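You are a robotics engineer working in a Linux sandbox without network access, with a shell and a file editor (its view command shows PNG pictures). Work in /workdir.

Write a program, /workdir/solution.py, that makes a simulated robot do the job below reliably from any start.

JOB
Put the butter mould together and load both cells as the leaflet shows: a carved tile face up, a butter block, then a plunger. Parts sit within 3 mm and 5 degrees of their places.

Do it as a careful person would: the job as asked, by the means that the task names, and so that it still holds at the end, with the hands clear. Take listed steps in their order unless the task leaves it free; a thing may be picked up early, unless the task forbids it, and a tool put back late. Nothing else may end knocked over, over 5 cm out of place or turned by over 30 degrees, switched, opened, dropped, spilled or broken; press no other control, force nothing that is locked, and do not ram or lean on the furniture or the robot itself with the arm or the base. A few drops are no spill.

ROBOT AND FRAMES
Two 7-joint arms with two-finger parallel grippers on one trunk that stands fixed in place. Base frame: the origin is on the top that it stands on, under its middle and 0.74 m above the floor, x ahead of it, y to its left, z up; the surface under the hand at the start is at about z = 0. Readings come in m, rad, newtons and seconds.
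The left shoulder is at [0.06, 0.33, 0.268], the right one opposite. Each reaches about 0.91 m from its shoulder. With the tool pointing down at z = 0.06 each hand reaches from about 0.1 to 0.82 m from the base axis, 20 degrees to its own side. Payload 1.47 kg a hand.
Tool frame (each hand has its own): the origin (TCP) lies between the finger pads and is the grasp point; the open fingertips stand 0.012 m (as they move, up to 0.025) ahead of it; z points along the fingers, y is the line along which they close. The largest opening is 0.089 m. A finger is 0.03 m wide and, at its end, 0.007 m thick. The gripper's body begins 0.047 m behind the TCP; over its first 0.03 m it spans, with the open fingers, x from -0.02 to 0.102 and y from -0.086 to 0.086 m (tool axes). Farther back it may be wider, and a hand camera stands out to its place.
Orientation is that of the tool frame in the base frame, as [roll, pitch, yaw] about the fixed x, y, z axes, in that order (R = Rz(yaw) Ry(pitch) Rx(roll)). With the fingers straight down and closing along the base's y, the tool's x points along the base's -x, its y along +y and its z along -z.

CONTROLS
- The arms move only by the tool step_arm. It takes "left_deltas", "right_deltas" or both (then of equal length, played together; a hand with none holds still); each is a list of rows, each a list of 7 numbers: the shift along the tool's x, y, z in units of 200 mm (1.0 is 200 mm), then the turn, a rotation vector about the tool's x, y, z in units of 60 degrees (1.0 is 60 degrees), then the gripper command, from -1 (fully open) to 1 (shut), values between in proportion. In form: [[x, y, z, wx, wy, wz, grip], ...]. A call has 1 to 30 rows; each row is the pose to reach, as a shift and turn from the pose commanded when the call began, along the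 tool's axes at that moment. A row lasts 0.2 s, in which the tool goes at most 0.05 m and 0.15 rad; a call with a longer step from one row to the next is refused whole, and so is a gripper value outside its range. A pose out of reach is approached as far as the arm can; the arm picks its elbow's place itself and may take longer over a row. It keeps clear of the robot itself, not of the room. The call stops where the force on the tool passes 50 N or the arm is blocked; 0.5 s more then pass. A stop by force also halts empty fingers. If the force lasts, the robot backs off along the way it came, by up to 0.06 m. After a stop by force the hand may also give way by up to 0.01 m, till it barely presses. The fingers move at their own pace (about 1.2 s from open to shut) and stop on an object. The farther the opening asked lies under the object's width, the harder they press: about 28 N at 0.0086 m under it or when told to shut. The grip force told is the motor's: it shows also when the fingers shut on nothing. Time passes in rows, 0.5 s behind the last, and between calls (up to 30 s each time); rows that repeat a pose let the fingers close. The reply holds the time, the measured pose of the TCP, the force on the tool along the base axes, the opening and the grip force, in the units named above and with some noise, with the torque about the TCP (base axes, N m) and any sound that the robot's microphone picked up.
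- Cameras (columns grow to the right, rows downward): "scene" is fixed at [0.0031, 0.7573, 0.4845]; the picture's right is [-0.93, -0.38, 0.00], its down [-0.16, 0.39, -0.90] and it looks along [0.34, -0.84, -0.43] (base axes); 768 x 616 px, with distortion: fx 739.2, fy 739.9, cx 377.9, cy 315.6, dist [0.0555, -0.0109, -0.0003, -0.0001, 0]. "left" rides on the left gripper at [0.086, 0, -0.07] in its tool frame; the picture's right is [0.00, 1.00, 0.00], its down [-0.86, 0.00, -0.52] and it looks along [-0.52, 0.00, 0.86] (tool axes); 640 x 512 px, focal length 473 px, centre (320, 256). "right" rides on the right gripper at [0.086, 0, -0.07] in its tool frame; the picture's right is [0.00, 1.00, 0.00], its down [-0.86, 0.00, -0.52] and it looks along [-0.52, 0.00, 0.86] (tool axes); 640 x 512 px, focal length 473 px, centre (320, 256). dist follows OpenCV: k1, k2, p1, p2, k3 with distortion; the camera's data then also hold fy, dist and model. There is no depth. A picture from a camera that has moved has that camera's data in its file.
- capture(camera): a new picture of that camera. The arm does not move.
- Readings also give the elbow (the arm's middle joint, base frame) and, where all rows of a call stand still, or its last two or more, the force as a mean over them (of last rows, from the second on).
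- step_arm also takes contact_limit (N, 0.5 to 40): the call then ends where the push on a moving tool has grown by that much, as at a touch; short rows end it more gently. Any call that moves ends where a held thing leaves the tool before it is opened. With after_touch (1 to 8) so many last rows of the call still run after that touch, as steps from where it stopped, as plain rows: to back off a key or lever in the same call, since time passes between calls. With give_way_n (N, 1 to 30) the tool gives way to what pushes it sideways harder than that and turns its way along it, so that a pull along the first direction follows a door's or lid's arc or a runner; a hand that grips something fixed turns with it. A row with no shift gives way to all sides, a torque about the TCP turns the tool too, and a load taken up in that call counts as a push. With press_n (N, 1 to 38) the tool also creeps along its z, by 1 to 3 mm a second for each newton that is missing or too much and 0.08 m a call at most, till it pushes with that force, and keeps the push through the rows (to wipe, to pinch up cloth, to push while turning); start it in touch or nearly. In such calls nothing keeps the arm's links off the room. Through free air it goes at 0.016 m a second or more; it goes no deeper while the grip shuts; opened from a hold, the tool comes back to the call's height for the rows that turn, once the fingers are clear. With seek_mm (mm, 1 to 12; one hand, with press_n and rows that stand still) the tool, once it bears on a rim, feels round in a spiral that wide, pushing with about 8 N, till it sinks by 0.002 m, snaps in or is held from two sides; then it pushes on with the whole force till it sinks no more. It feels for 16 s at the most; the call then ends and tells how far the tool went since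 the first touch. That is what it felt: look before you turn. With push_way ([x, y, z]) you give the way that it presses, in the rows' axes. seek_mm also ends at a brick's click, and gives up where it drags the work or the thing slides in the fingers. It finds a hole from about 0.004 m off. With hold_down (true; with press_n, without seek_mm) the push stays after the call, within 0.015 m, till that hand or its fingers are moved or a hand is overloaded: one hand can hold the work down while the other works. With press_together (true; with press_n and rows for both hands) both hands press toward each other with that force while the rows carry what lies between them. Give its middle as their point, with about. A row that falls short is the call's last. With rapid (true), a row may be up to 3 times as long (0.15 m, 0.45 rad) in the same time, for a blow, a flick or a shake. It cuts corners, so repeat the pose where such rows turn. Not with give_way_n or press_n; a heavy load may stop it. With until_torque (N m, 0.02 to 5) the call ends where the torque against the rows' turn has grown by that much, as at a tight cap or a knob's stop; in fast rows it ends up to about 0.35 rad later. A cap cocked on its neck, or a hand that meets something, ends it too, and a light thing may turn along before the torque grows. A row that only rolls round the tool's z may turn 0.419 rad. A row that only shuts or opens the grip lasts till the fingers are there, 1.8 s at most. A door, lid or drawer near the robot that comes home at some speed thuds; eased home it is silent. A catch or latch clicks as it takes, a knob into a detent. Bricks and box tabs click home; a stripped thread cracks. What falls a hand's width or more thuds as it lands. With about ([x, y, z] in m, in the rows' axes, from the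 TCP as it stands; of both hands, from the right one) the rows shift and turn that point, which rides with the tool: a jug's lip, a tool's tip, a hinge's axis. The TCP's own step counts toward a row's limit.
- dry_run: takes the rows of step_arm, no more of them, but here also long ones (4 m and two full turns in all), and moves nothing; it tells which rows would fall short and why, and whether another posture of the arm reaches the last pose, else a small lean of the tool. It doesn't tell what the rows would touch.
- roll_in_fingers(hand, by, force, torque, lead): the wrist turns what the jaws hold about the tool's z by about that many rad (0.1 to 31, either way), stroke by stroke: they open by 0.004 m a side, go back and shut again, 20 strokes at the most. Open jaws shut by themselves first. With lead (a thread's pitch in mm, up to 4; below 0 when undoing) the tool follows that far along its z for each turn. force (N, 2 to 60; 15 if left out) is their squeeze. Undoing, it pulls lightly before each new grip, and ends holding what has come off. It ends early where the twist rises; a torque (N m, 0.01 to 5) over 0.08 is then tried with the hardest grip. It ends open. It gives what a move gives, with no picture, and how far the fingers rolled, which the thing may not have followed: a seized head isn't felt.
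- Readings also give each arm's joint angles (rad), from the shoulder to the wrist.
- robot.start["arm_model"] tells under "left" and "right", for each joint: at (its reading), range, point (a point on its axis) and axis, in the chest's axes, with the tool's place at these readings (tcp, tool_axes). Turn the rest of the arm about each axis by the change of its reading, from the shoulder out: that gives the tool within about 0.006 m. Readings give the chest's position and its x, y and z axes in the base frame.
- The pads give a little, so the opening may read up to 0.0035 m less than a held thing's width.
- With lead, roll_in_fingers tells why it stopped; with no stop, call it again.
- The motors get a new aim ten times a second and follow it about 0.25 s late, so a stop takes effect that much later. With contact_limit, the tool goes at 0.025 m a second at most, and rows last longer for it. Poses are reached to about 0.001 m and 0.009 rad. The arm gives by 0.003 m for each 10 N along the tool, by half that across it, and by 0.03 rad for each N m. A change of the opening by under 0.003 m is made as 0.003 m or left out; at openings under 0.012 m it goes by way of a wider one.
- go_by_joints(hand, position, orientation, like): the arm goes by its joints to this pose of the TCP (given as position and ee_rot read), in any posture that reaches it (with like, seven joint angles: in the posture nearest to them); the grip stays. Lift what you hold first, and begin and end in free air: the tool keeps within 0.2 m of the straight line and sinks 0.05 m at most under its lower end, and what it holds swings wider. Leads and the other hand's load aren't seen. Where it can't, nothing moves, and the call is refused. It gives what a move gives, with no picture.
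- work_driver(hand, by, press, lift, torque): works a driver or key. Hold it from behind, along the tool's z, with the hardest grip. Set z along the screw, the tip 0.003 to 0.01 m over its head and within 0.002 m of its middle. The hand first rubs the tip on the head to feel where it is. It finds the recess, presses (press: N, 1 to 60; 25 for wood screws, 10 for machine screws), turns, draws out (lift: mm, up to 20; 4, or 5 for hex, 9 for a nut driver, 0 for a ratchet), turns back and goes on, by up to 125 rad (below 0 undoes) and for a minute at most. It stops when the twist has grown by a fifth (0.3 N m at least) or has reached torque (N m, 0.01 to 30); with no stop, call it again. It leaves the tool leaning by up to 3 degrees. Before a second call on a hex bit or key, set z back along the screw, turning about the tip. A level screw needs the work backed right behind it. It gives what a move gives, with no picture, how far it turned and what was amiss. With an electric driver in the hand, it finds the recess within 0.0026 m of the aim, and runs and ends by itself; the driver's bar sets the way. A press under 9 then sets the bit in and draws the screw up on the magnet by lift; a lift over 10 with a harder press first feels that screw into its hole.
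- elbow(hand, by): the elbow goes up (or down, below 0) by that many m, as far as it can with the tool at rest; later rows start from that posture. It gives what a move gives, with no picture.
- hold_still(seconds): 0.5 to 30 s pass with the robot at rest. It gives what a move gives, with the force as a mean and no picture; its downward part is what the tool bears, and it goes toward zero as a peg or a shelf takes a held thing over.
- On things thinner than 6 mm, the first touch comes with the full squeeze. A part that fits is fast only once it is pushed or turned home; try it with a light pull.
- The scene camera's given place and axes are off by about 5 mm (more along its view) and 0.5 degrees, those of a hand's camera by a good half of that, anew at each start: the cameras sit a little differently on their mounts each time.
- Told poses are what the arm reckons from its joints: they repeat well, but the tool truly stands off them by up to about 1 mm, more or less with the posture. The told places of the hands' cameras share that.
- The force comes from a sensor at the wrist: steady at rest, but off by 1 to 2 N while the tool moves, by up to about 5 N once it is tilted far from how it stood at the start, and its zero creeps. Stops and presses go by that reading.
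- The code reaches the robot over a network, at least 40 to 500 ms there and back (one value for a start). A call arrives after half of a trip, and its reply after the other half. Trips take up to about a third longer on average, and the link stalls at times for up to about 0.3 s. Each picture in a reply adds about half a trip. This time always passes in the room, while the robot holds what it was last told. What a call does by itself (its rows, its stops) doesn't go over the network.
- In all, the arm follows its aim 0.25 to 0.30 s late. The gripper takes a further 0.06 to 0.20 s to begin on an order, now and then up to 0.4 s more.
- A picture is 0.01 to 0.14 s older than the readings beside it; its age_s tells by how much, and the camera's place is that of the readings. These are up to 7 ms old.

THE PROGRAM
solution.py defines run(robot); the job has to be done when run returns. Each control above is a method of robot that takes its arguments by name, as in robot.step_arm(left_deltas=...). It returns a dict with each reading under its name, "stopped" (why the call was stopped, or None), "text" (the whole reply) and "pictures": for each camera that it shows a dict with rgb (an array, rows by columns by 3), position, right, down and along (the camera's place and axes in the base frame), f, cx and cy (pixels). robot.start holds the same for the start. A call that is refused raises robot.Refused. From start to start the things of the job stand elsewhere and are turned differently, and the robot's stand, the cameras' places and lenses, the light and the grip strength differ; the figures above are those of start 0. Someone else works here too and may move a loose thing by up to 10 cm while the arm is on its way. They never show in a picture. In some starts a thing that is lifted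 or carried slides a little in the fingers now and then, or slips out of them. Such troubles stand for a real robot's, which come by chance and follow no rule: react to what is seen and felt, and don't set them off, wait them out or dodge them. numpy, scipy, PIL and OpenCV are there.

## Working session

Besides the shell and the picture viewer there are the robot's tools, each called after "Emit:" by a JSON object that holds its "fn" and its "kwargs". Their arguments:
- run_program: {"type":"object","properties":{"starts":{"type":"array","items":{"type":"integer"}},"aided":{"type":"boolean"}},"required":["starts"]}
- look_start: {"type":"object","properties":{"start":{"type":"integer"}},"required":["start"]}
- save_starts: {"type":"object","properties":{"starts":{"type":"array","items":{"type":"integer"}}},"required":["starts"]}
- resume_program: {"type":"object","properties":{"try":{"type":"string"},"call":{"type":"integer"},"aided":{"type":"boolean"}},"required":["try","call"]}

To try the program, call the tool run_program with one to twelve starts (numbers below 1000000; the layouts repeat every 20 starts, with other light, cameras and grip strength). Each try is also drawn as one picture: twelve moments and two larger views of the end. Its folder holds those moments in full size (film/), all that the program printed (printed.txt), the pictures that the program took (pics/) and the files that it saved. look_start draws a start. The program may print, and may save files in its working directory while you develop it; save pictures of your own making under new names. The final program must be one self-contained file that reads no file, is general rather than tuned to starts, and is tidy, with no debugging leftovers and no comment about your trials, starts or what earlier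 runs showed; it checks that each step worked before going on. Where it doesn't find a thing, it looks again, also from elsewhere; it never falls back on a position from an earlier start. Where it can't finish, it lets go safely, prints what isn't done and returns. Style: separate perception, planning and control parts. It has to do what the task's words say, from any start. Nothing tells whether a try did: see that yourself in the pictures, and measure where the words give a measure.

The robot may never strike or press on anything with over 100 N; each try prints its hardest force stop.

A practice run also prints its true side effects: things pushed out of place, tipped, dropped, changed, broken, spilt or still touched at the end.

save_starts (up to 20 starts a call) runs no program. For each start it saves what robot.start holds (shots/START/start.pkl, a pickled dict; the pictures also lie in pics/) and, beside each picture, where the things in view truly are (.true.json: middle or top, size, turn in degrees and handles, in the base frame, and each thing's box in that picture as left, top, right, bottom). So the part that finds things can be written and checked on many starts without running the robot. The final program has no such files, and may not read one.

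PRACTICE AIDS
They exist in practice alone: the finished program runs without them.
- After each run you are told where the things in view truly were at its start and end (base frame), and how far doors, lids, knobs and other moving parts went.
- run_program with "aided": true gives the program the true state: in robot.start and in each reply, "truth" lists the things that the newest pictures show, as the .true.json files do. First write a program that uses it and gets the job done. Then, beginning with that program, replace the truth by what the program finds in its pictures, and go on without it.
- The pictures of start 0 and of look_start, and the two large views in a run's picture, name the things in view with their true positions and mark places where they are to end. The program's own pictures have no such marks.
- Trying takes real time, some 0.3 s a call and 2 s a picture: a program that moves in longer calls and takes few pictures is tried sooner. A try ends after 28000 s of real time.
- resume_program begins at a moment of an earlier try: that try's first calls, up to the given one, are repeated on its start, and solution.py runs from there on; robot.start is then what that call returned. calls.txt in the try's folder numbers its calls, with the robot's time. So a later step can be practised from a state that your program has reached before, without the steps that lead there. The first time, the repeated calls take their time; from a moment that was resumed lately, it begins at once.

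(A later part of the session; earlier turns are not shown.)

```bash
cd /workdir; cat src/60_job.py
```

```text
# ------------------------------------------------------------------- the job

class Trouble(Exception):
    """A step did not work; spot is where to look again."""

    def __init__(self, text, spot=None):
        super().__init__(text)
        self.spot = spot


class Load:
    """A part in a hand: the grasp, the part's pose in the tool's frame, and a pose in which it can be set down."""

    def __init__(self, arm, shape, grasp, in_hand, origin):
        self.arm, self.shape, self.grasp, self.in_hand, self.origin = arm, shape, grasp, in_hand, origin
        self.knocked = False

    @property
    def thing(self):
        return Thing(self.shape, self.arm.pose @ self.in_hand)

    @property
    def hang(self):
        return max(25, apply(self.in_hand, self.shape.body)[:, 2].max())

    @property
    def held(self):
        return self.arm.gripping and abs(self.arm.opening - self.grasp.width) < 5

    def turn_over(self):
        """From now on, the other end of a plain block counts as its top."""
        self.in_hand, self.origin = self.shape.turned_over(self.in_hand), self.shape.turned_over(self.origin)


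class Job:
    def __init__(self, robot):
        self.arms = {side: Arm(robot, side) for side in ("left", "right")}
        self.scene = Scene()
        self.working = None
        self.load = None

    def carried(self):
        return [self.load.thing] if self.load else []

    # Getting about

    def park(self, arm):
        arm.rise_to(230)
        arm.travel(hand_pose((300, 480 * arm.sign, 290), rad(70) * arm.sign))

    def take_turn(self, arm):
        if self.working not in (None, arm):
            self.park(self.working)
        self.working = arm
        arm.untwist()

    def arm_for(self, shape, position):
        arm = self.arms[HANDLING[shape].side]
        if np.linalg.norm(position[:2] - arm.shoulder) > 700:
            arm = min(self.arms.values(), key=lambda other: np.linalg.norm(position[:2] - other.shoulder))
        return arm

    def fly(self, arm, goal):
        """Up, over everything and carefully down to the goal; tells whether it got there untouched.

        Close to its shoulder the arm cannot come down from high up, so there it comes in from the side.
        """
        hang = self.load.hang if self.load else 25
        height = max(thing.body[:, 2].max() for thing in self.scene.things()) + hang + 15
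        above = shift(z=max(0, height - goal[2, 3])) @ goal
        aside = shift(*arm.way_out(above[:3, 3], 300)) @ above
        from_aside = arm.way_out(above[:3, 3], 240).any() and arm.aim[2, 3] > above[2, 3] + 40
        if not (arm.rise_to(height, 20) and (not from_aside or arm.travel(aside)) and arm.travel(above)):
            arm.untwist()
            return False
        return above[2, 3] - goal[2, 3] < 0.1 or not arm.feel(goal, 5, 6) and arm.is_at(goal)

    # Looking

    def view(self, arm, spot, distance=430, wrist=110, heading=None):
        spot = np.array([min(spot[0], 480), spot[1], 0.0])
        spot[:2] += arm.way_out(spot, 225)
        if heading is None:
            heading = arm.azimuth(spot) + arm.sign * rad(wrist)
        arm.rise_to(210, 20)
        if not self.load:
            arm.opening_asked = FULL_OPENING
        arm.travel(viewpoint(arm.camera, spot, distance, heading, 0))
        DBG.tag = 'view'  #DBG
        return arm.picture()

    def overview(self, columns=(330,)):
        pictures = []
        for arm, rows in ((self.arms["left"], (400, 210, 30)), (self.arms["right"], (-500, -320, -130))):
            self.take_turn(arm)
            pictures += [self.view(arm, (x, y), heading=arm.sign * rad(90)) for x in columns for y in rows]
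        return pictures

    def calibrate(self, arm):
        self.take_turn(arm)
        for _ in range(3):
            spot = self.scene.base.pose[:3, 3] + [0, 0, 240]
            pictures = []
            for wrist in rad([230, 140, 50]):
                arm.travel(hand_pose(spot, arm.azimuth(spot) + arm.sign * wrist))
                pictures.append(arm.picture())
            pictures.append(self.view(arm, spot, 335))
            pose = calibrate(pictures)
            if pose is not None:
                return self.scene.move_base(pose)
            self.find_mould(arm)
        raise Trouble("the %s camera does not show the mould's base well enough" % arm.side)

    def survey(self):
        pictures = self.overview()
        if not self.scene.find_base(pictures) and not self.scene.find_base(self.overview((220, 440))):
            raise Trouble("the mould's base is not to be found")
        self.calibrate(self.arms["right"])
        self.calibrate(self.arms["left"])
        self.scene.find_loose(pictures)

    def find_mould(self, arm):
        for aside in ([0, 0], [60, 80], [-60, -80], [-60, 80], [60, -80]):
            picture = self.view(arm, self.scene.base.centre[:2] + aside, 460)
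            if self.scene.find_base([picture], self.carried()):
                return
        raise Trouble("the mould is not to be found")

    def view_mould(self, arm, place, distance, wrist=110):
        """A picture from right above a place in the mould, which is looked for if it has been moved."""
        for _ in range(2):
            picture = self.view(arm, (self.scene.base.pose @ place)[:3, 3], distance, wrist)
            if self.scene.track_base(picture):
                break
            self.find_mould(arm)
        return picture

    def look_round(self, shape, spot):
        """Renews what is known of the loose parts about a spot; one of that shape may have fallen there."""
        arm = self.arm_for(shape, spot)
        self.take_turn(arm)
        spot = np.array([np.clip(spot[0], 230, 430), spot[1]])
        pictures = [self.view(arm, spot + aside, 400) for aside in ([0, 0], [55, 75], [55, -75], [-75, 0])]
        self.scene.find_loose(pictures)
        self.scene.find_fallen(pictures, shape)

    def find_part(self, shape):
        """A loose part of a shape, the nearest to the mould first; None if none is missing there any more."""
        scene = self.scene
        for columns in ((330,), (220, 440), (170, 290, 410), None):
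            things = [thing for thing in scene.loose if thing.shape is shape]
            if things or not scene.free_places(shape):
                return min(things, key=lambda thing: np.linalg.norm(thing.centre - scene.base.centre), default=None)
            if columns:
                pictures = self.overview(columns)
                scene.find_loose(pictures)
                if not any(thing.shape is shape for thing in scene.loose):
                    scene.find_fallen(pictures, shape)
        raise Trouble("no %s is to be found" % shape.name)

    # Picking

    def confirm(self, arm, thing, play, least):
        """Corrects a part's pose from close by; gives how far it was off."""
        picture, others = arm.picture(), self.scene.things(thing)
        fitter = fit_resting if thing.upright else fit_lying
        starts = lookalikes(thing.shape, thing.pose)[:2]
        fits = [fitter([picture], thing.shape, pose, others, play, reaches=(12, 8, 5, 3, 3)) for pose in starts]
        fit = max(fits, key=lambda fit: fit.support)
        print('  ', DBG.tag, tw(inverse(thing.pose) @ fit.pose), [round(f.support, 2) for f in fits], fit.count)  #DBG
        if fit.support < least:
            raise Trouble("the %s is not where it was seen" % thing.shape.name, thing.centre)
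        before, thing.pose = thing.centre, fit.pose
        return np.linalg.norm((thing.centre - before)[:2])

    def close_in(self, arm, thing, grasp, outward):
        """From a little way off, brings the open fingers round a part, looking at it on the way."""
        name, before = thing.shape.name, thing.pose
        DBG.tag = 'hover'  #DBG
        self.confirm(arm, thing, 8 if thing.upright else 2, 0.55)
        if thing.pose[:3, 0] @ before[:3, 0] < 0:
            grasp.pose = turn(z=np.pi) @ grasp.pose
        hand = thing.pose @ grasp.pose
        way, depth = approach_of(thing, hand, outward)
        arm.move(shift(*(way * (depth + 12))) @ hand)
        if arm.feel(hand, 4, 5):
            swing = fingertip_reach(grasp.width) - fingertip_reach(grasp.opened)
            if (arm.pose[:3, 3] - hand[:3, 3]) @ way + swing > 5:
                arm.touched.append(hand)
                raise Trouble("the fingers met something beside the %s" % name, thing.centre)
            arm.move(shift(*(way * (swing + 1))) @ arm.aim)
        elif not arm.is_at(hand):
            arm.unreached.append(hand)
            raise Trouble("the hand did not reach the %s" % name, thing.centre)
        DBG.tag = 'down'  #DBG
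        if self.confirm(arm, thing, 2 if thing.upright else 1, 0.45) > 3:
            raise Trouble("the %s has moved" % name, thing.centre)

    def grip(self, arm, thing, grasp, outward):
        """Grips a part from a little way off and gives the load; if that fails, the open hand backs off."""
        try:
            self.close_in(arm, thing, grasp, outward)
            arm.set_opening(grasp.closed)
            print('   shut', round(arm.opening, 1), arm.reading[arm.side + '_gripper_force'], arm.force, tw(inverse(thing.pose @ grasp.pose) @ arm.pose), arm.reading[arm.side + '_joint angles'])  #DBG
            off = to_twist(inverse(thing.pose @ grasp.pose) @ arm.pose) * [1, 0, 1, 0, 1, 0]
            load = Load(arm, thing.shape, grasp, inverse(grasp.pose @ from_twist(off)), thing.pose)
            if not load.held:
                arm.touched.append(thing.pose @ grasp.pose)
                raise Trouble("the fingers did not close on the %s" % thing.shape.name, thing.centre)
            return load
        except Trouble:
            arm.set_opening(grasp.opened)
            arm.back_off(approach_of(thing, arm.pose, outward)[0])
            raise

    def pick(self, thing, place):
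        """Takes a loose part so that it can be fitted."""
        shape = thing.shape
        choice = choose_grasp(self.arms.values(), thing, place, self.scene.things(thing))
        if choice is None:
            raise Trouble("no hand can take the %s as it lies" % shape.name, thing.centre)
        _, arm, grasp = choice
        self.take_turn(arm)
        print(shape.name, arm.side, 'at', arm.reading['clock'], 'picture', DBG.n, 'cost', round(DBG.cost, 1), 'lean', round(np.degrees(tilt_of(thing.pose @ grasp.pose @ FINGERS_DOWN))), 'wrist', round(np.degrees(arm.wrist_for(thing.pose @ grasp.pose))), 'r', round(np.linalg.norm(thing.centre[:2] - arm.shoulder)), 'width', grasp.width, grasp.fitting)  #DBG
        hand = thing.pose @ grasp.pose
        way, depth = approach_of(thing, hand, UP)
        arm.opening_asked = grasp.opened
        if not self.fly(arm, shift(*(way * (depth + 25))) @ hand):
            arm.unreached.append(hand)
            raise Trouble("the way to the %s is not free" % shape.name, thing.centre)
        self.load = self.grip(arm, thing, grasp, UP)
        self.load.knocked = not thing.upright
        self.scene.loose.remove(thing)
        arm.move(shift(*(14 * way)) @ arm.aim, 5)
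        self.check_load()
        if not grasp.fitting:
            self.hand_over()
        if shape is TILE:
            self.turn_face_up()

    def turn_face_up(self):
        for _ in range(2):
            if shows_carving(self.look_at_load(), self.load.thing.pose):
                return
            self.load.turn_over()
            self.hand_over()

    def hand_over(self):
        """Rights the load: the other hand takes it in mid-air with a fitting grasp."""
        load = self.load
        giver, shape = load.arm, load.shape
        taker = next(arm for arm in self.arms.values() if arm is not giver)
        loose = min(load.grasp.width + 6, FULL_OPENING)
        if shape.reversible and not choose_taking_grasp(shape, inverse(load.in_hand), loose):
            load.turn_over()
        giving = inverse(load.in_hand)
        grasp = choose_taking_grasp(shape, giving, loose)
        if grasp is None:
            raise Trouble("the other hand cannot take the %s" % shape.name, load.origin[:3, 3])
        giver.rise_to(280, 20)
        self.check_load()
        taker.rise_to(280)
        taker.set_opening(grasp.opened)
        beside_mould = (340, np.clip(self.scene.base.centre[1] + 240 * giver.sign, -240, 240))
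        hands = (giving, grasp.pose) if giver.side == "left" else (grasp.pose, giving)
        try:
            for pose in meeting_poses(shape, beside_mould, *hands):
                if (taker.linkage.plain_posture(pose @ grasp.pose) is not None and giver.swing_to(pose @ giving)
                        and taker.swing_to(pose @ grasp.pose @ shift(z=-130))):
                    break
            else:
                raise Trouble("the hands cannot meet", load.origin[:3, 3])
            self.check_load()
            thing, outward = load.thing, -taker.pose[:3, 2]
            way, depth = approach_of(thing, thing.pose @ grasp.pose, outward)
            taker.move(shift(*(way * (depth + 25))) @ thing.pose @ grasp.pose, 20)
            self.load = self.grip(taker, thing, grasp, outward)
            lay = Thing(shape, load.origin)
            self.load.origin = shift(*lay.centre[:2], lay.body[:, 2].min()) @ turn(z=yaw_of(lay.pose))
            self.load.knocked = True
            giver.set_opening(loose)
        except Trouble as trouble:
            raise Trouble(str(trouble), trouble.spot if self.load is None else load.origin[:3, 3])
        finally:
            self.working = self.load.arm if self.load else giver
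            empty = taker if self.working is giver else giver
            empty.back_off(-empty.pose[:3, 2])
            empty.move(empty.aim @ shift(z=-60))
            empty.swing_home()
            self.park(empty)
            self.working.swing_home()
        self.check_load()

    def check_load(self):
        load = self.load
        if not load.held:
            spot = load.thing.centre
            print('LOST', load.shape.name, spot.round(), load.arm.opening, load.arm.reading['clock'])  #DBG
            self.let_go(load.grasp.width + 2 * HANDLING[load.shape].gaps[1])
            raise Trouble("the %s slipped out of the fingers" % load.shape.name, spot)

    def look_at_load(self):
        """Measures the held part's pose in the hand; gives the picture."""
        load = self.load
        self.check_load()
        DBG.tag = 'over'  #DBG
        picture = load.arm.picture()
        fit = fit_held(picture, load.shape, load.in_hand, self.scene.things(), load.knocked and load.shape is not BUTTER)
        if fit.support > 0.45:
            load.in_hand = fit.pose
        return picture

    def let_go(self, opening, aside=(0, 0, 0)):
        load, self.load = self.load, None
        load.arm.set_opening(opening)
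        print('   let go', round(load.arm.opening, 1), load.arm.force)  #DBG
        if any(aside):
            load.arm.play([shift(*aside) @ load.arm.aim])
            print('   aside', load.arm.force)  #DBG
        load.arm.back_off(approach_of(load.thing, load.arm.pose, UP)[0])

    def put_back(self):
        """Sets the held part down where it was taken from or, failing that, right below."""
        load = self.load
        goal = load.origin @ inverse(load.in_hand)
        if self.fly(load.arm, shift(z=20) @ goal):
            load.arm.feel(shift(z=-6) @ goal, 2, 4)
            if load.arm.pose[2, 3] - goal[2, 3] > 3 and load.shape in (WALL, BOARD) and load.grasp.fitting:
                load.arm.seek(5)
        else:
            load.arm.feel(shift(z=-load.thing.body[:, 2].min() - 3) @ load.arm.aim, 4, 4)
        self.scene.loose.append(load.thing)
        self.let_go(load.grasp.opened)

    # Fitting

    def bring_over(self, place):
        """Carries the load to just above its place; gives the part's seat as seen from there."""
        load, scene = self.load, self.scene
        arm, shape = load.arm, load.shape
        for _ in range(5):
            seat = min(seatings(shape, place, load.in_hand),
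                       key=lambda pose: strain(arm, scene.base.pose @ pose @ inverse(load.in_hand)))
            goal = shift(z=HANDLING[shape].entry + 12) @ scene.base.pose @ seat @ inverse(load.in_hand)
            near = np.linalg.norm((inverse(goal) @ arm.pose)[:2, 3]) < 15
            arrived = arm.move(goal, 10) if near else self.fly(arm, goal)
            picture = self.look_at_load()
            if scene.track_base(picture, [load.thing]):
                if shape in (BOARD, YOKE):
                    scene.track_walls(picture, [load.thing])
                if arrived:
                    return seat_for(scene, shape, place) @ inverse(place) @ seat
            else:
                self.find_mould(arm)
        raise Trouble("the hand does not get over the mould")

    def lower_into(self, seat, search):
        """Lines the load up and lowers it by touch, feeling round for the slot if told to; tells whether it went in."""
        load = self.load
        arm, shape, handling = load.arm, load.shape, HANDLING[load.shape]
        goal = seat @ inverse(load.in_hand)
        foot = shape.body[shape.body[:, 2] < 0.1]

        def misfit(tool):
            misses = apply(inverse(seat) @ tool @ load.in_hand, foot) - foot
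            return (np.abs(misses[:, :2]) / (0.55 * handling.play)).max()

        def height():
            return (inverse(seat) @ load.thing.pose)[2, 3]

        def stops_before(level, step, limit):
            target = shift(z=max(level, handling.lowest - fingertip_height(goal, arm.opening))) @ goal
            return arm.aim[2, 3] - target[2, 3] > step and arm.feel(target, step, limit)

        arm.settle(shift(z=handling.entry + 3) @ goal, misfit)
        self.check_load()
        goal = shift(z=goal[2, 3] - arm.pose[2, 3]) @ arm.pose
        if not (stops_before(handling.entry - 4, 1, 3) or stops_before(4, 3, 5)):
            stops_before(-handling.press, 1, 4)
        print('   down to', tw(inverse(seat) @ load.thing.pose), arm.force, arm.reading[arm.side + '_moment'])  #DBG
        if search and handling.home < height() < handling.entry + 2.5:
            arm.seek(5)
            print('   sought to', tw(inverse(seat) @ load.thing.pose), arm.force)  #DBG
        self.check_load()
        return height() < handling.home

    def put(self, place):
        """Fits the load into its place and lets go of it; gives the part as it should now sit."""
        load = self.load
        handling = HANDLING[load.shape]
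        for attempt, nudge in enumerate(NUDGES):
            seat = self.bring_over(place)
            if attempt and self.scene.leaning_walls():
                break
            search = attempt > 1 and load.shape not in (BUTTER, PLUNGER)
            if self.lower_into(seat @ shift(*(nudge * handling.play)), search):
                off_the_board = self.scene.base.pose[:3, 0] * 0.6 * np.sign(place[0, 3]) * (load.shape is YOKE)
                self.let_go(handling.width + 2 * handling.gaps[1], off_the_board)
                self.scene.seated.append(Thing(load.shape, seat, place))
                return self.scene.seated[-1]
            load.knocked = True
        raise Trouble("the %s does not go in" % load.shape.name, seat[:3, 3])

    def centre_butter(self, arm, thing):
        """The fingers cannot follow butter down its cell, so it lands askew; a light touch slides it to the middle."""
        for wrist in (110, 110, 150, 70, 110, 150):
            picture = self.view_mould(arm, thing.place, 320, wrist)
            seat = self.scene.base.pose @ thing.place
            pose = locate_butter(picture, seat)
            if pose is None:
                continue
            distance, angle = misplacement(BUTTER, pose, seat)
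            if distance < 1.4 and angle < rad(3):
                return
            hand = choose_touch(arm, Thing(BUTTER, pose), 16)
            arm.opening_asked = 16
            if self.fly(arm, shift(z=5) @ hand) and arm.feel(shift(z=-4) @ hand, 0.5, 1.5):
                arm.wipe(seat @ inverse(pose), 3)
            arm.back_off()
        print("A butter block may lie off the middle of its cell.")

    def straighten_walls(self, arm):
        """A wall that has been pushed can stay wedged at a lean; a pinch at its top stands it upright again."""
        for _ in range(4):
            if self.scene.leaning_walls():
                self.scene.track_walls(self.view_mould(arm, np.eye(4), 340))
            for wall in self.scene.leaning_walls():
                hand = choose_pinch(arm, self.scene.base.pose @ wall.place)
                print('Straightening', np.degrees(tilt_of(wall.pose)).round(1))  #DBG
                arm.opening_asked = 38
                if self.fly(arm, shift(z=25) @ hand) and not arm.feel(hand, 3, 4):
                    arm.set_opening(12)
                    arm.set_opening(30)
                arm.back_off()

    def inspect(self, arm, thing):
        """Checks a part just let go of, from where the hand is and, in doubt, from both sides."""
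        scene, astray = self.scene, []
        DBG.tag = 'check'  #DBG
        for wrist in (None, 60, 200):
            picture = arm.picture() if wrist is None else self.view_mould(arm, thing.place, 340, wrist)
            if scene.track_base(picture) and thing.shape is BOARD:
                scene.track_walls(picture)
            pose = scene.fit_seated(picture, thing)
            if pose is not None and is_placed(thing.shape, pose, scene.base.pose @ thing.place):
                return
            astray += [] if pose is None else [pose]
        scene.seated.remove(thing)
        if len(astray) < 2:
            raise Trouble("the %s does not show in its place" % thing.shape.name, thing.centre)
        scene.loose.append(Thing(thing.shape, astray[0]))
        raise Trouble("the %s does not sit in its place" % thing.shape.name)

    def fit_next(self, shape):
        """Fits one more part of a shape, or gets things back in order after a trouble."""
        self.straighten_walls(self.working)
        thing = self.find_part(shape)
        if thing is None:
            return
        place = self.scene.free_places(shape)[0]
        try:
            self.pick(thing, self.scene.base.pose @ place)
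            thing = self.put(place)
            if shape is not BUTTER:
                self.inspect(self.working, thing)
        except Trouble as trouble:
            print("Trying again:", trouble)
            if self.load:
                self.put_back()
            if trouble.spot is None:
                self.find_mould(self.working)
            else:
                self.look_round(shape, trouble.spot)

    def check_all(self):
        picture = self.view_mould(self.working, np.eye(4), 360)
        for thing in self.scene.seated:
            pose = self.scene.fit_seated(picture, thing)
            if pose is not None and not is_placed(thing.shape, pose, self.scene.base.pose @ thing.place, 4.5):
                print("A %s may be out of its place." % thing.shape.name)

    def assemble(self):
        self.survey()
        for shape, places in LEAFLET.items():
            for _ in range(len(places) + 7):
                if self.scene.free_places(shape):
                    self.fit_next(shape)
            if self.scene.free_places(shape):
                raise Trouble("the %s could not be fitted" % shape.name)
            for thing in self.scene.seated if shape is BUTTER else ():
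                if thing.shape is BUTTER:
                    self.centre_butter(self.working, thing)
        self.check_all()

    def withdraw(self):
        if self.load:
            self.put_back()
        if self.working:
            self.park(self.working)


def run(robot):
    job = Job(robot)
    try:
        job.assemble()
        print("The mould is put together and both cells are loaded.")
    except Trouble as trouble:
        missing = ["%d x %s" % (count, shape.name) for shape, count in job.scene.unseated().items() if count]
        print("Not done: %s. Not fitted: %s." % (trouble, ", ".join(missing)))
    job.withdraw()
```

```bash
cd /workdir; sed -n 268,318p src/30_perception.py; cat tmp/dbg.py; cat tmp/mock.py; cat tmp/t32.py; cat tmp/ds.py
```

```text
            best = np.maximum(best, score)
            poses.append(pose)
    peaks = np.argwhere((best == ndimage.maximum_filter(best, 3)) & (best > 0.12))
    peaks = sorted(map(tuple, peaks), key=lambda p: -best[p])[:most]
    DBG.peaks = [best[p] for p in peaks]  #DBG
    return [shift(xs[p], ys[p], floor) @ poses[best_pose[p]] for p in peaks]


def overlap(a, b):
    """The larger share that one of two things has within the other."""
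    if np.linalg.norm(a.centre - b.centre) > a.shape.radius + b.shape.radius:
        return 0.0
    return max((box_distance(apply(inverse(two.pose) @ one.pose, one.shape.inner), two.shape.boxes) < 0).mean()
               for one, two in ((a, b), (b, a)))


def likeness(picture, shape, fit, others):
    """How well a fit's edges and colour are borne out, from 0 to 1."""
    colour = picture.colour_of(shape, fit.pose, others)
    return fit.support * (0.8 if colour is None else picture.camera.colour_match(shape, colour) ** 0.25)


def candidates(pictures, shape, known, count):
    """Things of a shape that one camera's pictures may show apart from the known things."""
    found = []
    for picture in pictures:
        for pose in sweep_plane(picture, shape, TRAY_FLOOR / 2, 2 * count + 2):
            if any(overlap(Thing(shape, pose), other) > 0.05 for other in known):
                continue
            fit = fit_resting([picture], shape, pose, known, reaches=(7, 5, 3, 2))
            if fit.count < 0.2 * len(shape.points) or likeness(picture, shape, fit, known) < 0.5:
                continue
            fits = [fit if other is picture else fit_resting([other], shape, fit.pose, known, 2, reaches=(4, 2, 2))
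                    for other in pictures]
            scores = [likeness(other, shape, each, known) for other, each in zip(pictures, fits)]
            found.append(Thing(shape, fit.pose, score=np.average(scores, weights=[each.count for each in fits])))
    return found


def likeliest(things, wanted):
    """The best borne out of the things, at most as many of each shape as wanted, no two in one spot."""
    chosen = []
    for thing in sorted(things, key=lambda thing: -thing.score):
        room_for_more = sum(other.shape is thing.shape for other in chosen) < wanted[thing.shape]
        if thing.score > 0.68 and room_for_more and all(overlap(thing, other) < 0.03 for other in chosen):
            chosen.append(thing)
    return chosen


def detect(pictures, wanted, known):
    found = []


import pickle, time, builtins, traceback
np.set_printoptions(suppress=True, linewidth=200)
_log = open('log.txt', 'w')
def print(*a):
    builtins.print(*a, file=_log, flush=True)
    t = ' '.join(map(str, a))
    if t[:1].isupper() or t.startswith(('short',)): builtins.print(t[:160])
def tw(pose):
    return (to_twist(pose) * [1, 1, 1, 57.3, 57.3, 57.3]).round(2)
class _Dbg:
    n = 0; t0 = time.time(); tag = ''; save = True; job = None
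    def picture(self, arm, data):
        d = dict(data['pictures'][arm.side]); d['side'] = arm.side; d['opening'] = arm.opening; d['truth'] = data.get('truth'); d['tag'] = self.tag
        d['told_mount'] = arm.camera.told_mount; d['mount'] = arm.camera.mount; d['cast'] = arm.camera.cast; d['clock'] = arm.reading['clock']
        j = self.job
        if j is not None:
            d['things'] = [(t.shape.name, t.pose, t in j.scene.seated) for t in j.scene.things()]
            d['load'] = j.load and (j.load.shape.name, j.load.in_hand)
        self.n += 1
        if self.save:
            d['rgb'] = cv2.imencode('.png', d['rgb'])[1]
            pickle.dump(d, open(f'p{self.n:03d}.pkl', 'wb'))
    def lost(self, load):
        self.tag = 'lost'; load.arm.picture()
DBG = _Dbg()
_init = Job.__init__
def _new(self, robot):
    _init(self, robot); DBG.job = self
Job.__init__ = _new
_run = run
def run(robot):
    _run(robot)
    builtins.print('pictures', DBG.n, 'real', round(time.time() - DBG.t0))
"""Smoke test: runs solution.py on an ideal robot, first with blank pictures, then with stubbed perception and random troubles."""
import os,sys,pickle,copy,numpy as np,builtins,collections
os.makedirs('/tmp/mock',exist_ok=True); os.chdir('/tmp/mock')
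S=pickle.load(open('/workdir/shots/0/start.pkl','rb'))
def load():
    G={'__name__':'x'}; exec(compile(open('/workdir/solution.py').read(),'/workdir/solution.py','exec'),G)
    if 'DBG' in G: G['DBG'].save=False
    return G
class Robot:
    class Refused(Exception): pass
    def __init__(s,G,rng,p):
        s.G=G; s.start=S; s.r={k:copy.copy(v) for k,v in S.items()}; s.rng=rng; s.p=p
        s.pose={d:G['make_pose'](1000*np.array(S[d+'_position']),G['Rotation'].from_euler('xyz',S[d+'_ee_rot']).as_matrix()) for d in('left','right')}
        s.mount={d:G['inverse'](s.pose[d])@G['camera_pose'](S['pictures'][d]) for d in s.pose}
    def out(s,stop=None):
        for d,P in s.pose.items():
            assert np.isfinite(P).all()
            s.r[d+'_position']=(P[:3,3]/1000).tolist(); s.r[d+'_ee_rot']=s.G['Rotation'].from_matrix(P[:3,:3]).as_euler('xyz').tolist()
        s.r['stopped']=stop; return dict(s.r)
    def step_arm(s,left_deltas=None,right_deltas=None,**o):
        import json; json.dumps([left_deltas,right_deltas,o]); stop=None
        for d,rows in(('left',left_deltas),('right',right_deltas)):
            if rows:
                assert 1<=len(rows)<=30
                if s.rng.random()<s.p*(3 if 'contact_limit' in o else 0.2): rows=rows[:1]; stop='stopped'
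                t=np.array(rows[-1]); s.pose[d]=s.pose[d]@s.G['from_twist'](np.r_[t[:3]*200,t[3:6]*np.pi/3]); s.r[d+'_grip_width']=(1-t[6])/2*.0887
        return s.out(stop)
    def go_by_joints(s,hand,position,orientation,like=None):
        import json; json.dumps([position,orientation,like])
        if s.rng.random()<0.4: raise s.Refused('no way')
        s.pose[hand]=s.G['make_pose'](1000*np.array(position),s.G['Rotation'].from_euler('xyz',orientation).as_matrix()); s.r[hand+'_joint angles']=like; return s.out()
    def capture(s,camera):
        C=s.pose[camera]@s.mount[camera]; d=dict(S['pictures'][camera]); d.update(position=C[:3,3]/1000,right=C[:3,0],down=C[:3,1],along=C[:3,2],rgb=np.full((512,640,3),100,np.uint8))
        return dict(s.out(),pictures={camera:d})
G=load(); G['run'](Robot(G,np.random.default_rng(0),0))
for seed in range(int(sys.argv[1]) if len(sys.argv)>1 else 6):
    G=load(); g=type('g',(),{k:staticmethod(v) if callable(v) else v for k,v in G.items() if not k.startswith('__')}); rng=np.random.default_rng(seed); p=0.04*(seed>0)
    base=g.shift(380,-60)@g.turn(z=rng.uniform(0,6)); Sc=G['Scene']
    def find_base(self,pictures,extra=()): self.base=self.base or G['Thing'](g.BASE,base); return True
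    def spot(shape): return g.shift(rng.uniform(180,450),rng.uniform(150,450)*(1 if g.HANDLING[shape].side=='left' else -1),4)@g.turn(z=rng.uniform(0,6))
    def find_loose(self,pictures):
        for shape,n in self.unseated().items():
            for _ in range(n-sum(t.shape is shape for t in self.loose)):
                pose=spot(shape)
                if self.seated and rng.random()<0.7: pose=pose@rng.choice(shape.rests())
                self.loose.append(G['Thing'](shape,pose))
    Sc.find_base=find_base; Sc.find_loose=find_loose; Sc.find_fallen=lambda *a:None; Sc.track_base=lambda *a:rng.random()>p; Sc.track_walls=lambda *a:None
    Sc.fit_seated=lambda self,pic,t: t.pose if rng.random()>3*p else g.shift(9)@t.pose
    G['calibrate']=lambda pictures:base; G['shows_carving']=lambda *a:rng.random()>3*p; G['locate_butter']=lambda pic,seat:seat@g.shift(rng.uniform(0,2.5))
    G['fit_pose']=lambda pics,shape,pose,*a,**k:G['Fit'](pose,float(rng.random()>p),1,99); G['fit_held']=lambda pic,shape,in_hand,*a:G['Fit'](in_hand,1,1,99)
    G['Load'].held=property(lambda self:rng.random()>p)
    seen=collections.Counter(); bp=builtins.print; builtins.print=lambda *a,**k: bp(*a,**k) if k else seen.update([' '.join(map(str,a))[:48]])
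    try: G['run'](Robot(G,rng,p))
    finally: builtins.print=bp
    print(seed,sum(seen.values()),[k for k in seen if k.startswith(('Not','The'))],flush=True)
import sys; sys.path.insert(0,'/workdir/tmp')
from ds import *
run=sys.argv[1]
for n in sys.argv[2:]:
    p=loadp(f'/workdir/runs/{run}/p{int(n):03d}.pkl'); s=scene_of(p); ex=believed(p)[-1:] if p.d['load'] else []
    for t in s.walls():
        out=[]
        for x,z,pitch in ((0,0,0),(3,5,-2.7),(-3,5,2.7)):
            st=s.base.pose@t.place@shift(x,0,z)@turn(y=rad(pitch))
            f=fit_pose([p],WALL,st,s.things(t)+ex,st,[2,2,2,rad(2),rad(2),rad(3)],(10,7,5,3,2))
            out.append((round(f.support,2),round(f.outline_support,2),f.count,tw(inverse(s.base.pose@t.place)@f.pose).round(1).tolist()))
        print(n,p.d['tag'],t.place[1,3],out[0],'| best',max(out))
import glob,pickle,sys,time
exec(''.join(open(f).read() for f in sorted(glob.glob('/workdir/src/[1-4]*.py'))))
from PIL import Image
np.set_printoptions(suppress=True,linewidth=200,precision=2)
NM={'mould base':BASE,'long mould wall':WALL,'cross board':BOARD,'mould yoke':YOKE,'carved tile':TILE,'butter block':BUTTER,'butter plunger':PLUNGER}
class Cam: pass
DBG=Cam()
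def loadp(f,cams=None):
    d=pickle.load(open(f,'rb')); d['rgb']=cv2.imdecode(d['rgb'],1)
    c=Camera.__new__(Camera); c.cast=d.get("cast",np.zeros(2)); c.told_mount=d['told_mount']; c.mount=d['mount']
    if cams is not None: c=cams.setdefault(d['side'],c)
    p=Picture(d,c,d['opening']); p.d=d; return p
def truth(ps):
    T={}
    for p in ps:
        for t in p.d['truth'] or []:
            if t['name'] in NM:
                s=NM[t['name']]; T[t['name'],tuple(t['centre'])]=Thing(s,shift(t['centre'][0]*1000,t['centre'][1]*1000,t['foot_top_z'][0]*1000)@turn(z=rad(t['yaw']+(90 if s in(BOARD,YOKE) else 0))))
    return list(T.values())
def draw(p,things,s=1.0):
    im=cv2.resize(p.d['rgb'],None,fx=s,fy=s,interpolation=cv2.INTER_CUBIC)
    for t in things:
        i=p.visible_edges(t.shape,t.pose,[o for o in things if o is not t])
        if not len(i): continue
        P=apply(t.pose,t.shape.points[i]); S=t.shape.spans[i]@t.pose[:3,:3].T*.4
        for a,b in zip(p.project(P-S),p.project(P+S)): cv2.line(im,tuple((((a+.5)*s-.5)*16).astype(int)),tuple((((b+.5)*s-.5)*16).astype(int)),(0,255,255),1,cv2.LINE_AA,4)
    return im
def tw(pose):
    return (to_twist(pose) * [1, 1, 1, 57.3, 57.3, 57.3]).round(2)
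KIT=[BASE,*LEAFLET]; leaflet_steps=LEAFLET.items
SH={s.name:s for s in KIT}
def believed(p):
    return [Thing(SH[n],pose) for n,pose,_ in p.d['things']]+([Thing(SH[p.d['load'][0]],p.tool@p.d['load'][1])] if p.d.get('load') else [])
def scene_of(p):
    s=Scene(); places=[(sh,pl) for sh,pls in leaflet_steps() for pl in pls]
    for n,pose,seated in p.d['things']:
        t=Thing(SH[n],pose.copy())
        if n=='base': s.base=t
        elif seated:
            t.place=min((pl for sh,pl in places if sh is t.shape),key=lambda pl:np.linalg.norm((s.base.pose@pl)[:3,3]-pose[:3,3])); s.seated.append(t)
        else: s.loose.append(t)
    return s
```

```bash
cd /workdir; ls runs | tail -30; grep -n "check\|sought\|down to" runs/035_start257/log.txt | head -40; nproc
```

```text
031_start204
031_start206
031_start207
031_start208
031_start209
031_start212
031_start213
031_start215
032_start220
032_start221
032_start222
032_start223
032_start224
032_start226
032_start227
032_start228
032_start229
032_start232
032_start233
032_start235
033_start229
034_start223
035_start245
035_start250
035_start251
035_start254
035_start256
035_start257
035_start258
035_start259
15:   down to [-0.6  -0.15  0.89  0.12 -0.09 -0.21] [-0.5 -0.1  1. ] [-0.07, 0.0, -0.02]
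18:   check [-0.42 -0.19  0.29 -0.92 -0.14 -0.29] 1.0 54 0.5 1.0
29:   down to [-0.58 -0.56  0.61 -0.04 -0.15  0.05] [ 0.1 -0.2  0.4] [0.02, -0.01, 0.01]
32:   check [-0.63 -0.37  0.09 -0.    0.99 -0.12] 1.0 54 0.6 1.0
41:   down to [ 0.36 -0.03  9.7  -0.22 -0.05  0.02] [ 0.1 -0.1 -0.3] [-0.05, -0.06, 0.0]
47:   down to [-0.15  0.06  9.16 -0.25 -0.06  0.09] [0.  0.3 0.6] [-0.02, 0.05, 0.01]
53:   down to [-0.14  0.1   9.27  0.16 -0.06  0.01] [-0.2  0.1  0.3] [0.01, 0.11, 0.02]
55:   sought to [-1.51  2.49  4.56  0.44 -0.58 -0.28] [ 1.1 -0.3 -1.1]
61:   down to [-0.74 -0.61  8.78 -0.1   0.37  0.07] [-0.2  0.  -1.3] [0.0, -0.03, 0.0]
63:   sought to [-1.63  1.68 -1.66  0.31 -0.6  -0.11] [ 0.1 -0.4  0.7]
66:   check [-0.21  0.04 -0.35  0.24 -0.03 -0.  ] 0.93 120 0.4 0.2
75:   down to [-0.47 -0.17  8.25  0.26  0.11  0.01] [-0.4 -0.1  0.3] [0.0, -0.04, -0.01]
85:   down to [-0.03 -0.21  9.24  0.09 -0.07 -0.06] [-0.1  0.  -1.2] [0.0, -0.02, 0.0]
99:   down to [ 0.04  0.03  8.85 -0.02  0.28 -0.  ] [ 0.  -0.2  0.7] [0.01, 0.07, 0.02]
101:   sought to [-5.1  -2.37  3.72  0.37  1.14  0.34] [ 0.5 -0.1  0.9]
104:   check [ 1.73  0.71 -0.19  0.56 -1.13  0.  ] 0.73 117 1.1 1.3
115:   down to [-0.24 -0.44  5.48  0.   -0.   -0.08] [ 0.2 -0.3  0.6] [-0.11, 0.04, 0.05]
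239:   down to [ 0.62 -0.47  6.33  0.06 -0.08  0.12] [0.1 0.4 0. ] [-0.01, -0.06, 0.0]
247:   down to [-1.13 -0.28 40.35  0.05  0.29  0.01] [ 0.   0.2 -0.5] [-0.05, -0.01, -0.01]
255:   down to [-0.87 -0.87  6.17 -0.    0.34 -0.29] [-0.2 -0.1  0.8] [-0.09, -0.04, -0.03]
257:   sought to [-0.9  -0.83  4.55 -2.02  0.15  0.1 ] [ 0.5 -0.1  1.2]
265:   down to [-0.57 -1.01 38.4   0.03  0.29  0.16] [-0.4  0.  -0.3] [-0.01, -0.05, 0.01]
267:   sought to [-2.09 -0.05 16.87  1.23  1.49 -0.65] [ 0.  -0.1  0.9]
275:   down to [ 0.42 -0.49 40.82 -0.15  0.04 -0.03] [-0.3  0.  -0.2] [-0.04, -0.03, 0.0]
277:   sought to [-0.84  0.79 16.37  1.24  1.01 -0.65] [ 0.5 -0.3  0. ]
285:   down to [ 0.34 -0.02 68.32 -0.26  0.08 -0.1 ] [-0.3  0.3 -0.2] [-0.04, -0.03, -0.01]
287:   sought to [ 0.28 -0.74  5.93 -0.32  0.13 -0.1 ] [ 0.1 -0.2  1. ]
2
```

```bash
cd /workdir; ls -t tmp/*.py | head -12; sed -n 1,66p runs/035_start257/log.txt | cut -c1-170; for f in $(ls -t tmp/t*.py | head -4); do echo "## $f"; cat $f; done
```

```text
tmp/t33.py
tmp/t32.py
tmp/t31.py
tmp/t30.py
tmp/f.py
tmp/r.py
tmp/resume.py
tmp/t29.py
tmp/e1.py
tmp/t28.py
tmp/t27.py
tmp/t26.py
find base [0.99 0.98 0.72 0.72 0.71 0.69 0.61 0.6  0.6  0.59 0.57 0.47 0.27 0.25 0.25 0.23 0.21 0.21 0.21 0.21 0.2  0.2  0.2  0.19 0.18 0.18 0.16 0.16 0.16 0.14 0.14 0.13
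calibrated [-0.18 -2.2   3.1   0.08  0.17 -0.07] 0.99 [352.4 -63.5  -1. ]
calibrated [-1.23  1.39  0.44 -0.06  0.1  -0.03] 0.99 [351.4 -62.8  -1.2]
loose [('oard', [313, 127, 2], 1.0), ('oard', [304, 176, 2], 1.0), ('nger', [304, -475, 2], 1.0), ('tile', [301, -376, 3], 0.99), ('tile', [414, -285, 4], 0.98), ('yoke',
carved tile right at 40.4 picture 14 cost 0.6 lean 0 wrist 93 r 357 width 52 True
   hover [ 0.49  0.81 -0.63 -0.    0.   -0.03] [1.0] 52
   down [-0.24  0.28  0.33 -0.    0.    0.1 ] [1.0] 54
   shut 52.5 26.4 [0.1 0.3 0. ] [-0.61  0.62  0.03 -0.09 -0.11  0.16] [0.209, 0.063, -0.079, 2.656, 0.007, 0.422, -1.51]
   held tight [-0.58  0.63 -0.16  0.    0.07  0.  ] 1.0 1.0 49 *
   carving 0.045 0.048
   held tight [ 0.09  0.01 -0.07 -0.    0.11 -0.02] 0.99 0.99 49 *
   base [-1.14 -0.32  0.14 -0.01  0.    0.12] 0.98 127
   settled 0 0.79
   stopped: stopped in row 4 (right hand): the force on the tool changed by as much as was asked; the comma [383.4 -75.6  51.8] [-0.5 -0.1  1. ] 52.5
   down to [-0.6  -0.15  0.89  0.12 -0.09 -0.21] [-0.5 -0.1  1. ] [-0.07, 0.0, -0.02]
   let go 62.4 [0.1 0.1 0.1]
   base [ 0.02  0.28 -0.06  0.   -0.   -0.01] 0.99 193
   check [-0.42 -0.19  0.29 -0.92 -0.14 -0.29] 1.0 54 0.5 1.0
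carved tile right at 91.9 picture 19 cost 0.5 lean 0 wrist 105 r 246 width 52 True
   hover [ 0.88 -0.13  0.47  0.    0.    0.1 ] [0.96] 54
   down [-0.35 -0.17 -0.28 -0.    0.   -0.01] [0.96] 54
   shut 52.5 25.3 [ 0.1 -0.1  0.5] [ 0.14 -0.68  0.2  -0.09 -0.11 -0.16] [-0.099, -0.288, -0.115, 3.037, -0.089, 0.391, -1.257]
   held tight [-0.48  0.62  0.13 -0.01  0.09 -0.01] 1.0 1.0 49 *
   carving 0.059 0.066
   held tight [ 0.09 -0.01 -0.05 -0.    0.06 -0.08] 0.95 0.96 49 *
   base [ 0.22 -0.11  0.19 -0.   -0.    0.03] 0.98 106
   settled 0 0.91
   stopped: stopped in row 4 (right hand): the force on the tool changed by as much as was asked; the comma [321.4 -51.7  51.8] [ 0.1 -0.2  0.4] 52.5
   down to [-0.58 -0.56  0.61 -0.04 -0.15  0.05] [ 0.1 -0.2  0.4] [0.02, -0.01, 0.01]
   let go 62.4 [-0.1  0.   0. ]
   base [ 0.03  0.34 -0.08  0.    0.01 -0.02] 0.99 196
   check [-0.63 -0.37  0.09 -0.    0.99 -0.12] 1.0 54 0.6 1.0
long wall left at 64.7 picture 24 cost 0.5 lean 0 wrist 113 r 337 width 14 True
   hover [ 0.65  0.04  0.5   0.    0.   -0.03] [0.97, 0.74] 119
   down [ 0.17 -0.18  0.32  0.   -0.   -0.11] [1.0, 0.67] 76
   shut 14.0 27.8 [0.1 0.2 0.1] [-0.25  1.09  1.31  0.03 -0.11  0.08] [-0.859, -0.342, 1.157, 2.69, 0.52, 0.663, -1.552]
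   held tight [ 0.49  1.7  -0.06  0.02 -0.05  0.16] 0.88 0.74 62 *
   base [ 0.97  0.1   0.14 -0.   -0.01 -0.11] 0.89 106
   settled 4 0.8
   stopped: stopped in row 6 (left hand): the force on the tool changed by as much as was asked; the comman [362.9 -28.5 101.4] [ 0.1 -0.1 -0.3] 14.0
   down to [ 0.36 -0.03  9.7  -0.22 -0.05  0.02] [ 0.1 -0.1 -0.3] [-0.05, -0.06, 0.0]
   held tight [ 1.24  0.01  0.28  0.02 -0.13 -0.06] 1.0 1.0 62 *
   held wide  [ 1.28  0.    0.24  0.03 -0.11 -0.05] 0.98 0.99 62 
   base [-0.2  -0.44  0.27 -0.    0.   -0.02] 0.9 123
   settled 0 0.16
   stopped: stopped in row 7 (left hand): the force on the tool changed by as much as was asked; the comman [362.5 -28.  101.4] [0.  0.3 0.6] 14.0
   down to [-0.15  0.06  9.16 -0.25 -0.06  0.09] [0.  0.3 0.6] [-0.02, 0.05, 0.01]
   held tight [ 0.02 -0.03 -0.09  0.01 -0.   -0.01] 0.98 0.99 62 *
   held wide  [ 0.01 -0.03 -0.2   0.01 -0.07 -0.  ] 0.98 0.99 62 
   base [-0.15  0.13 -0.11  0.   -0.   -0.02] 0.87 118
   settled 2 1.04
   stopped: stopped in row 7 (left hand): the force on the tool changed by as much as was asked; the comman [361.8 -27.4 101.3] [-0.2  0.1  0.3] 14.0
   down to [-0.14  0.1   9.27  0.16 -0.06  0.01] [-0.2  0.1  0.3] [0.01, 0.11, 0.02]
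   stopped: stopped in row 3 (left hand): it sank and bears again, or is held from two sides; the commanded [363.  -30.   96.6] [ 1.1 -0.3 -1.1] 14.0
   sought to [-1.51  2.49  4.56  0.44 -0.58 -0.28] [ 1.1 -0.3 -1.1]
   held tight [ 0.89  0.03  1.4   0.02 -0.15 -0.11] 0.95 0.97 62 
   held wide  [ 0.47 -0.03  0.56  0.02 -1.34 -0.01] 0.98 0.99 62 *
   base [ 0.3  -0.03  0.06 -0.    0.    0.07] 0.86 120
   settled 7 1.21
   stopped: stopped in row 8 (left hand): the force on the tool changed by as much as was asked; the comman [361.6 -27.4 101.4] [-0.2  0.  -1.3] 14.0
   down to [-0.74 -0.61  8.78 -0.1   0.37  0.07] [-0.2  0.  -1.3] [0.0, -0.03, 0.0]
   stopped: stopped in row 3 (left hand): it sank and bears again, or is held from two sides; the commanded [363.  -29.8  91. ] [ 0.1 -0.4  0.7] 14.0
   sought to [-1.63  1.68 -1.66  0.31 -0.6  -0.11] [ 0.1 -0.4  0.7]
   let go 26.5 [0.  0.  0.1]
   base [-0.15 -0.29  0.   -0.   -0.    0.04] 0.91 140
   check [-0.21  0.04 -0.35  0.24 -0.03 -0.  ] 0.93 120 0.4 0.2
## tmp/t33.py
import sys; sys.path.insert(0,'/workdir/tmp')
from ds import *
from multiprocessing import Pool
def one(r):
    out=[];prev=None
    for f in sorted(glob.glob(r+'/p*.pkl'))[18:70]:
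        d=pickle.load(open(f,'rb'))
        if d['tag']=='over' and d['load'] and d['side']=='left' and prev=='down':
            p=loadp(f); B=believed(p); t=B[-1]; top=t.shape.high[2]
            fr=make_pose(apply(t.pose,np.array([0,0,top])),p.tool[:3,:3]); pose=t.pose
            a=fit_pose([p],t.shape,pose,B[:-1],fr,[1.5,2,3,rad(.1),rad(.3),rad(.5)],(9,6,4,3,3))
            b=fit_pose([p],t.shape,a.pose,B[:-1],fr,[1.5,2,3,rad(2),rad(.3),rad(.5)],(6,4,3,3))
            ih=inverse(p.tool)@b.pose
            out.append((t.shape.name[:4],apply(ih,np.array([0,0,top]))[1],ih[1,3],a.support,b.support))
        prev=d['tag']
    return r,out
if __name__=='__main__':
    with Pool(2) as P: R=P.map(one,sorted(glob.glob('runs/03[25]_*')))
    for r,out in R: print(r[-3:],' | '.join(f'{n} {a:+.1f} {b:+.1f} {s:.2f} {u:.2f}' for n,a,b,s,u in out[:5]))
    for n in('long','cros','yoke'):
        A=np.array([o[1:3] for r,out in R for o in out if o[0]==n and o[4]>.8]); print(n,len(A),np.polyfit(A[:,0],A[:,1],1))
## tmp/t32.py
import sys; sys.path.insert(0,'/workdir/tmp')
from ds import *
run=sys.argv[1]
for n in sys.argv[2:]:
    p=loadp(f'/workdir/runs/{run}/p{int(n):03d}.pkl'); s=scene_of(p); ex=believed(p)[-1:] if p.d['load'] else []
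    for t in s.walls():
        out=[]
        for x,z,pitch in ((0,0,0),(3,5,-2.7),(-3,5,2.7)):
            st=s.base.pose@t.place@shift(x,0,z)@turn(y=rad(pitch))
            f=fit_pose([p],WALL,st,s.things(t)+ex,st,[2,2,2,rad(2),rad(2),rad(3)],(10,7,5,3,2))
            out.append((round(f.support,2),round(f.outline_support,2),f.count,tw(inverse(s.base.pose@t.place)@f.pose).round(1).tolist()))
        print(n,p.d['tag'],t.place[1,3],out[0],'| best',max(out))
## tmp/t31.py
import glob,pickle,re,sys,numpy as np
vec=lambda l:np.array(l.split('[')[1].split(']')[0].split(),float)
R=[];W=[];C=[];RT=[]
for r in sorted(glob.glob('runs/03[025]_*')):
    L=open(r+'/log.txt').read().split('\n'); eps=[];cur=None
    for l in L:
        if ' left at ' in l or ' right at ' in l:
            cur=None
            if l.endswith('True'): cur=dict(name=l[:4],left=' left at' in l,n=int(l.split('picture')[1].split()[0]),y=[],dn=None,end=None,chk=None); eps.append(cur)
        elif cur is not None:
            if l.strip().startswith('held') and l.strip().endswith('*'): cur['y'].append(vec(l)[1])
            if l.startswith('   down ['): cur['dn']=vec(l)
            if 'down to' in l or 'sought to' in l: cur['end']=vec(l)
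            if l.startswith('   check') and cur['chk'] is None: cur['chk']=l.split(']')[1].split()
    rr=[];rt=[]
    for e in eps:
        if not e['y'] or e['dn'] is None: continue
        if not e['left']: rt.append((e['name'],e['y'][0])); continue
        try: d=pickle.load(open(f"{r}/p{e['n']+3:03d}.pkl",'rb')); h=pickle.load(open(f"{r}/p{e['n']+1:03d}.pkl",'rb')); g=pickle.load(open(f"{r}/p{e['n']+2:03d}.pkl",'rb'))
        except: continue
        if not d.get('load'): continue
        rr.append((e['y'][0],e['dn'][1]*np.sign(d['load'][1][1,1]),1000*(h['position'][2]-g['position'][2])))
        if e['name']=='long' and e['chk']: W.append(e['end']); C.append(float(e['chk'][0]))
    if rr: R.append(np.median(rr,0))
    RT.append(rt)
R=np.array(R); print(len(R),np.polyfit(R[:,0],R[:,1],1),np.corrcoef(R[:,0],R[:,1])[0,1],R[:,2].mean())
W=np.array(W); print('z',np.sort(W[:,2]).round(1)[[0,1,2,-6,-5,-4,-3,-2,-1]],'x',np.sort(abs(W[:,0])).round(1)[-8:]); print('support',np.sort(C)[:14])
for rt in RT[-8:]: print(rt)
## tmp/t30.py
import glob,pickle,re,sys,numpy as np
NUD=[(0, 0), (0, 0), (1, 0), (0, 0.9), (-1, 0), (0, -0.9), (0, 0), (1.8, 0), (0, 1.6), (-1.8, 0), (0, -1.6)]
vec=lambda l:np.array(l.split('[')[1].split(']')[0].split(),float)
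R=[]
for r in sorted(glob.glob('runs/03[25]_*')+glob.glob('runs/02[5-9]_*')+glob.glob('runs/030_*')):
    try: L=open(r+'/log.txt').read().split('\n')
    except: continue
    eps=[];cur=None; cal=[l for l in L if l.startswith('calibrated')]
    for l in L:
        if ' left at ' in l or ' right at ' in l:
            cur=None
            if l.startswith('long wall left') and l.endswith('True'): cur=dict(n=int(l.split('picture')[1].split()[0]),y=[],down=[],end=None); eps.append(cur)
        elif cur is not None:
            if l.strip().startswith('held') and l.strip().endswith('*'): cur['y'].append(vec(l)[1])
            if 'down to' in l: cur['down'].append(vec(l)); cur['end']=('down',vec(l))
            if 'sought to' in l: cur['end']=('seek',vec(l))
    out=[]
    for e in eps:
        if not e['end'] or e['end'][1][2]>2: continue
        for k in (3,4):
            d=pickle.load(open(f"{r}/p{e['n']+k:03d}.pkl",'rb'))
            if d.get('load'): break
        else: continue
        s=np.sign(d['load'][1][1,1]); y=(e['end'][1][1]+NUD[len(e['down'])-1][1]*.5)*s
        out.append(f"hand {sum(e['y']):+.1f} n={len(e['down'])} {e['end'][0]} y={y:+.1f}"); R.append((sum(e['y']),y,len(e['down']),e['end'][0]=='seek'))
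    print(r[5:],vec(cal[-1]) if cal else '',' | '.join(out))
R=np.array(R); print(len(R),np.polyfit(R[:,0],R[:,1],1),np.corrcoef(R[:,0],R[:,1])[0,1]); S=R[R[:,3]>0]; print(S[:,:2].round(1).tolist())
for lo,hi in((0,.5),(.5,1),(1,3)): m=(abs(R[:,0])>=lo)&(abs(R[:,0])<hi); print(lo,hi,m.sum(),(R[m,2]>1).mean())
```

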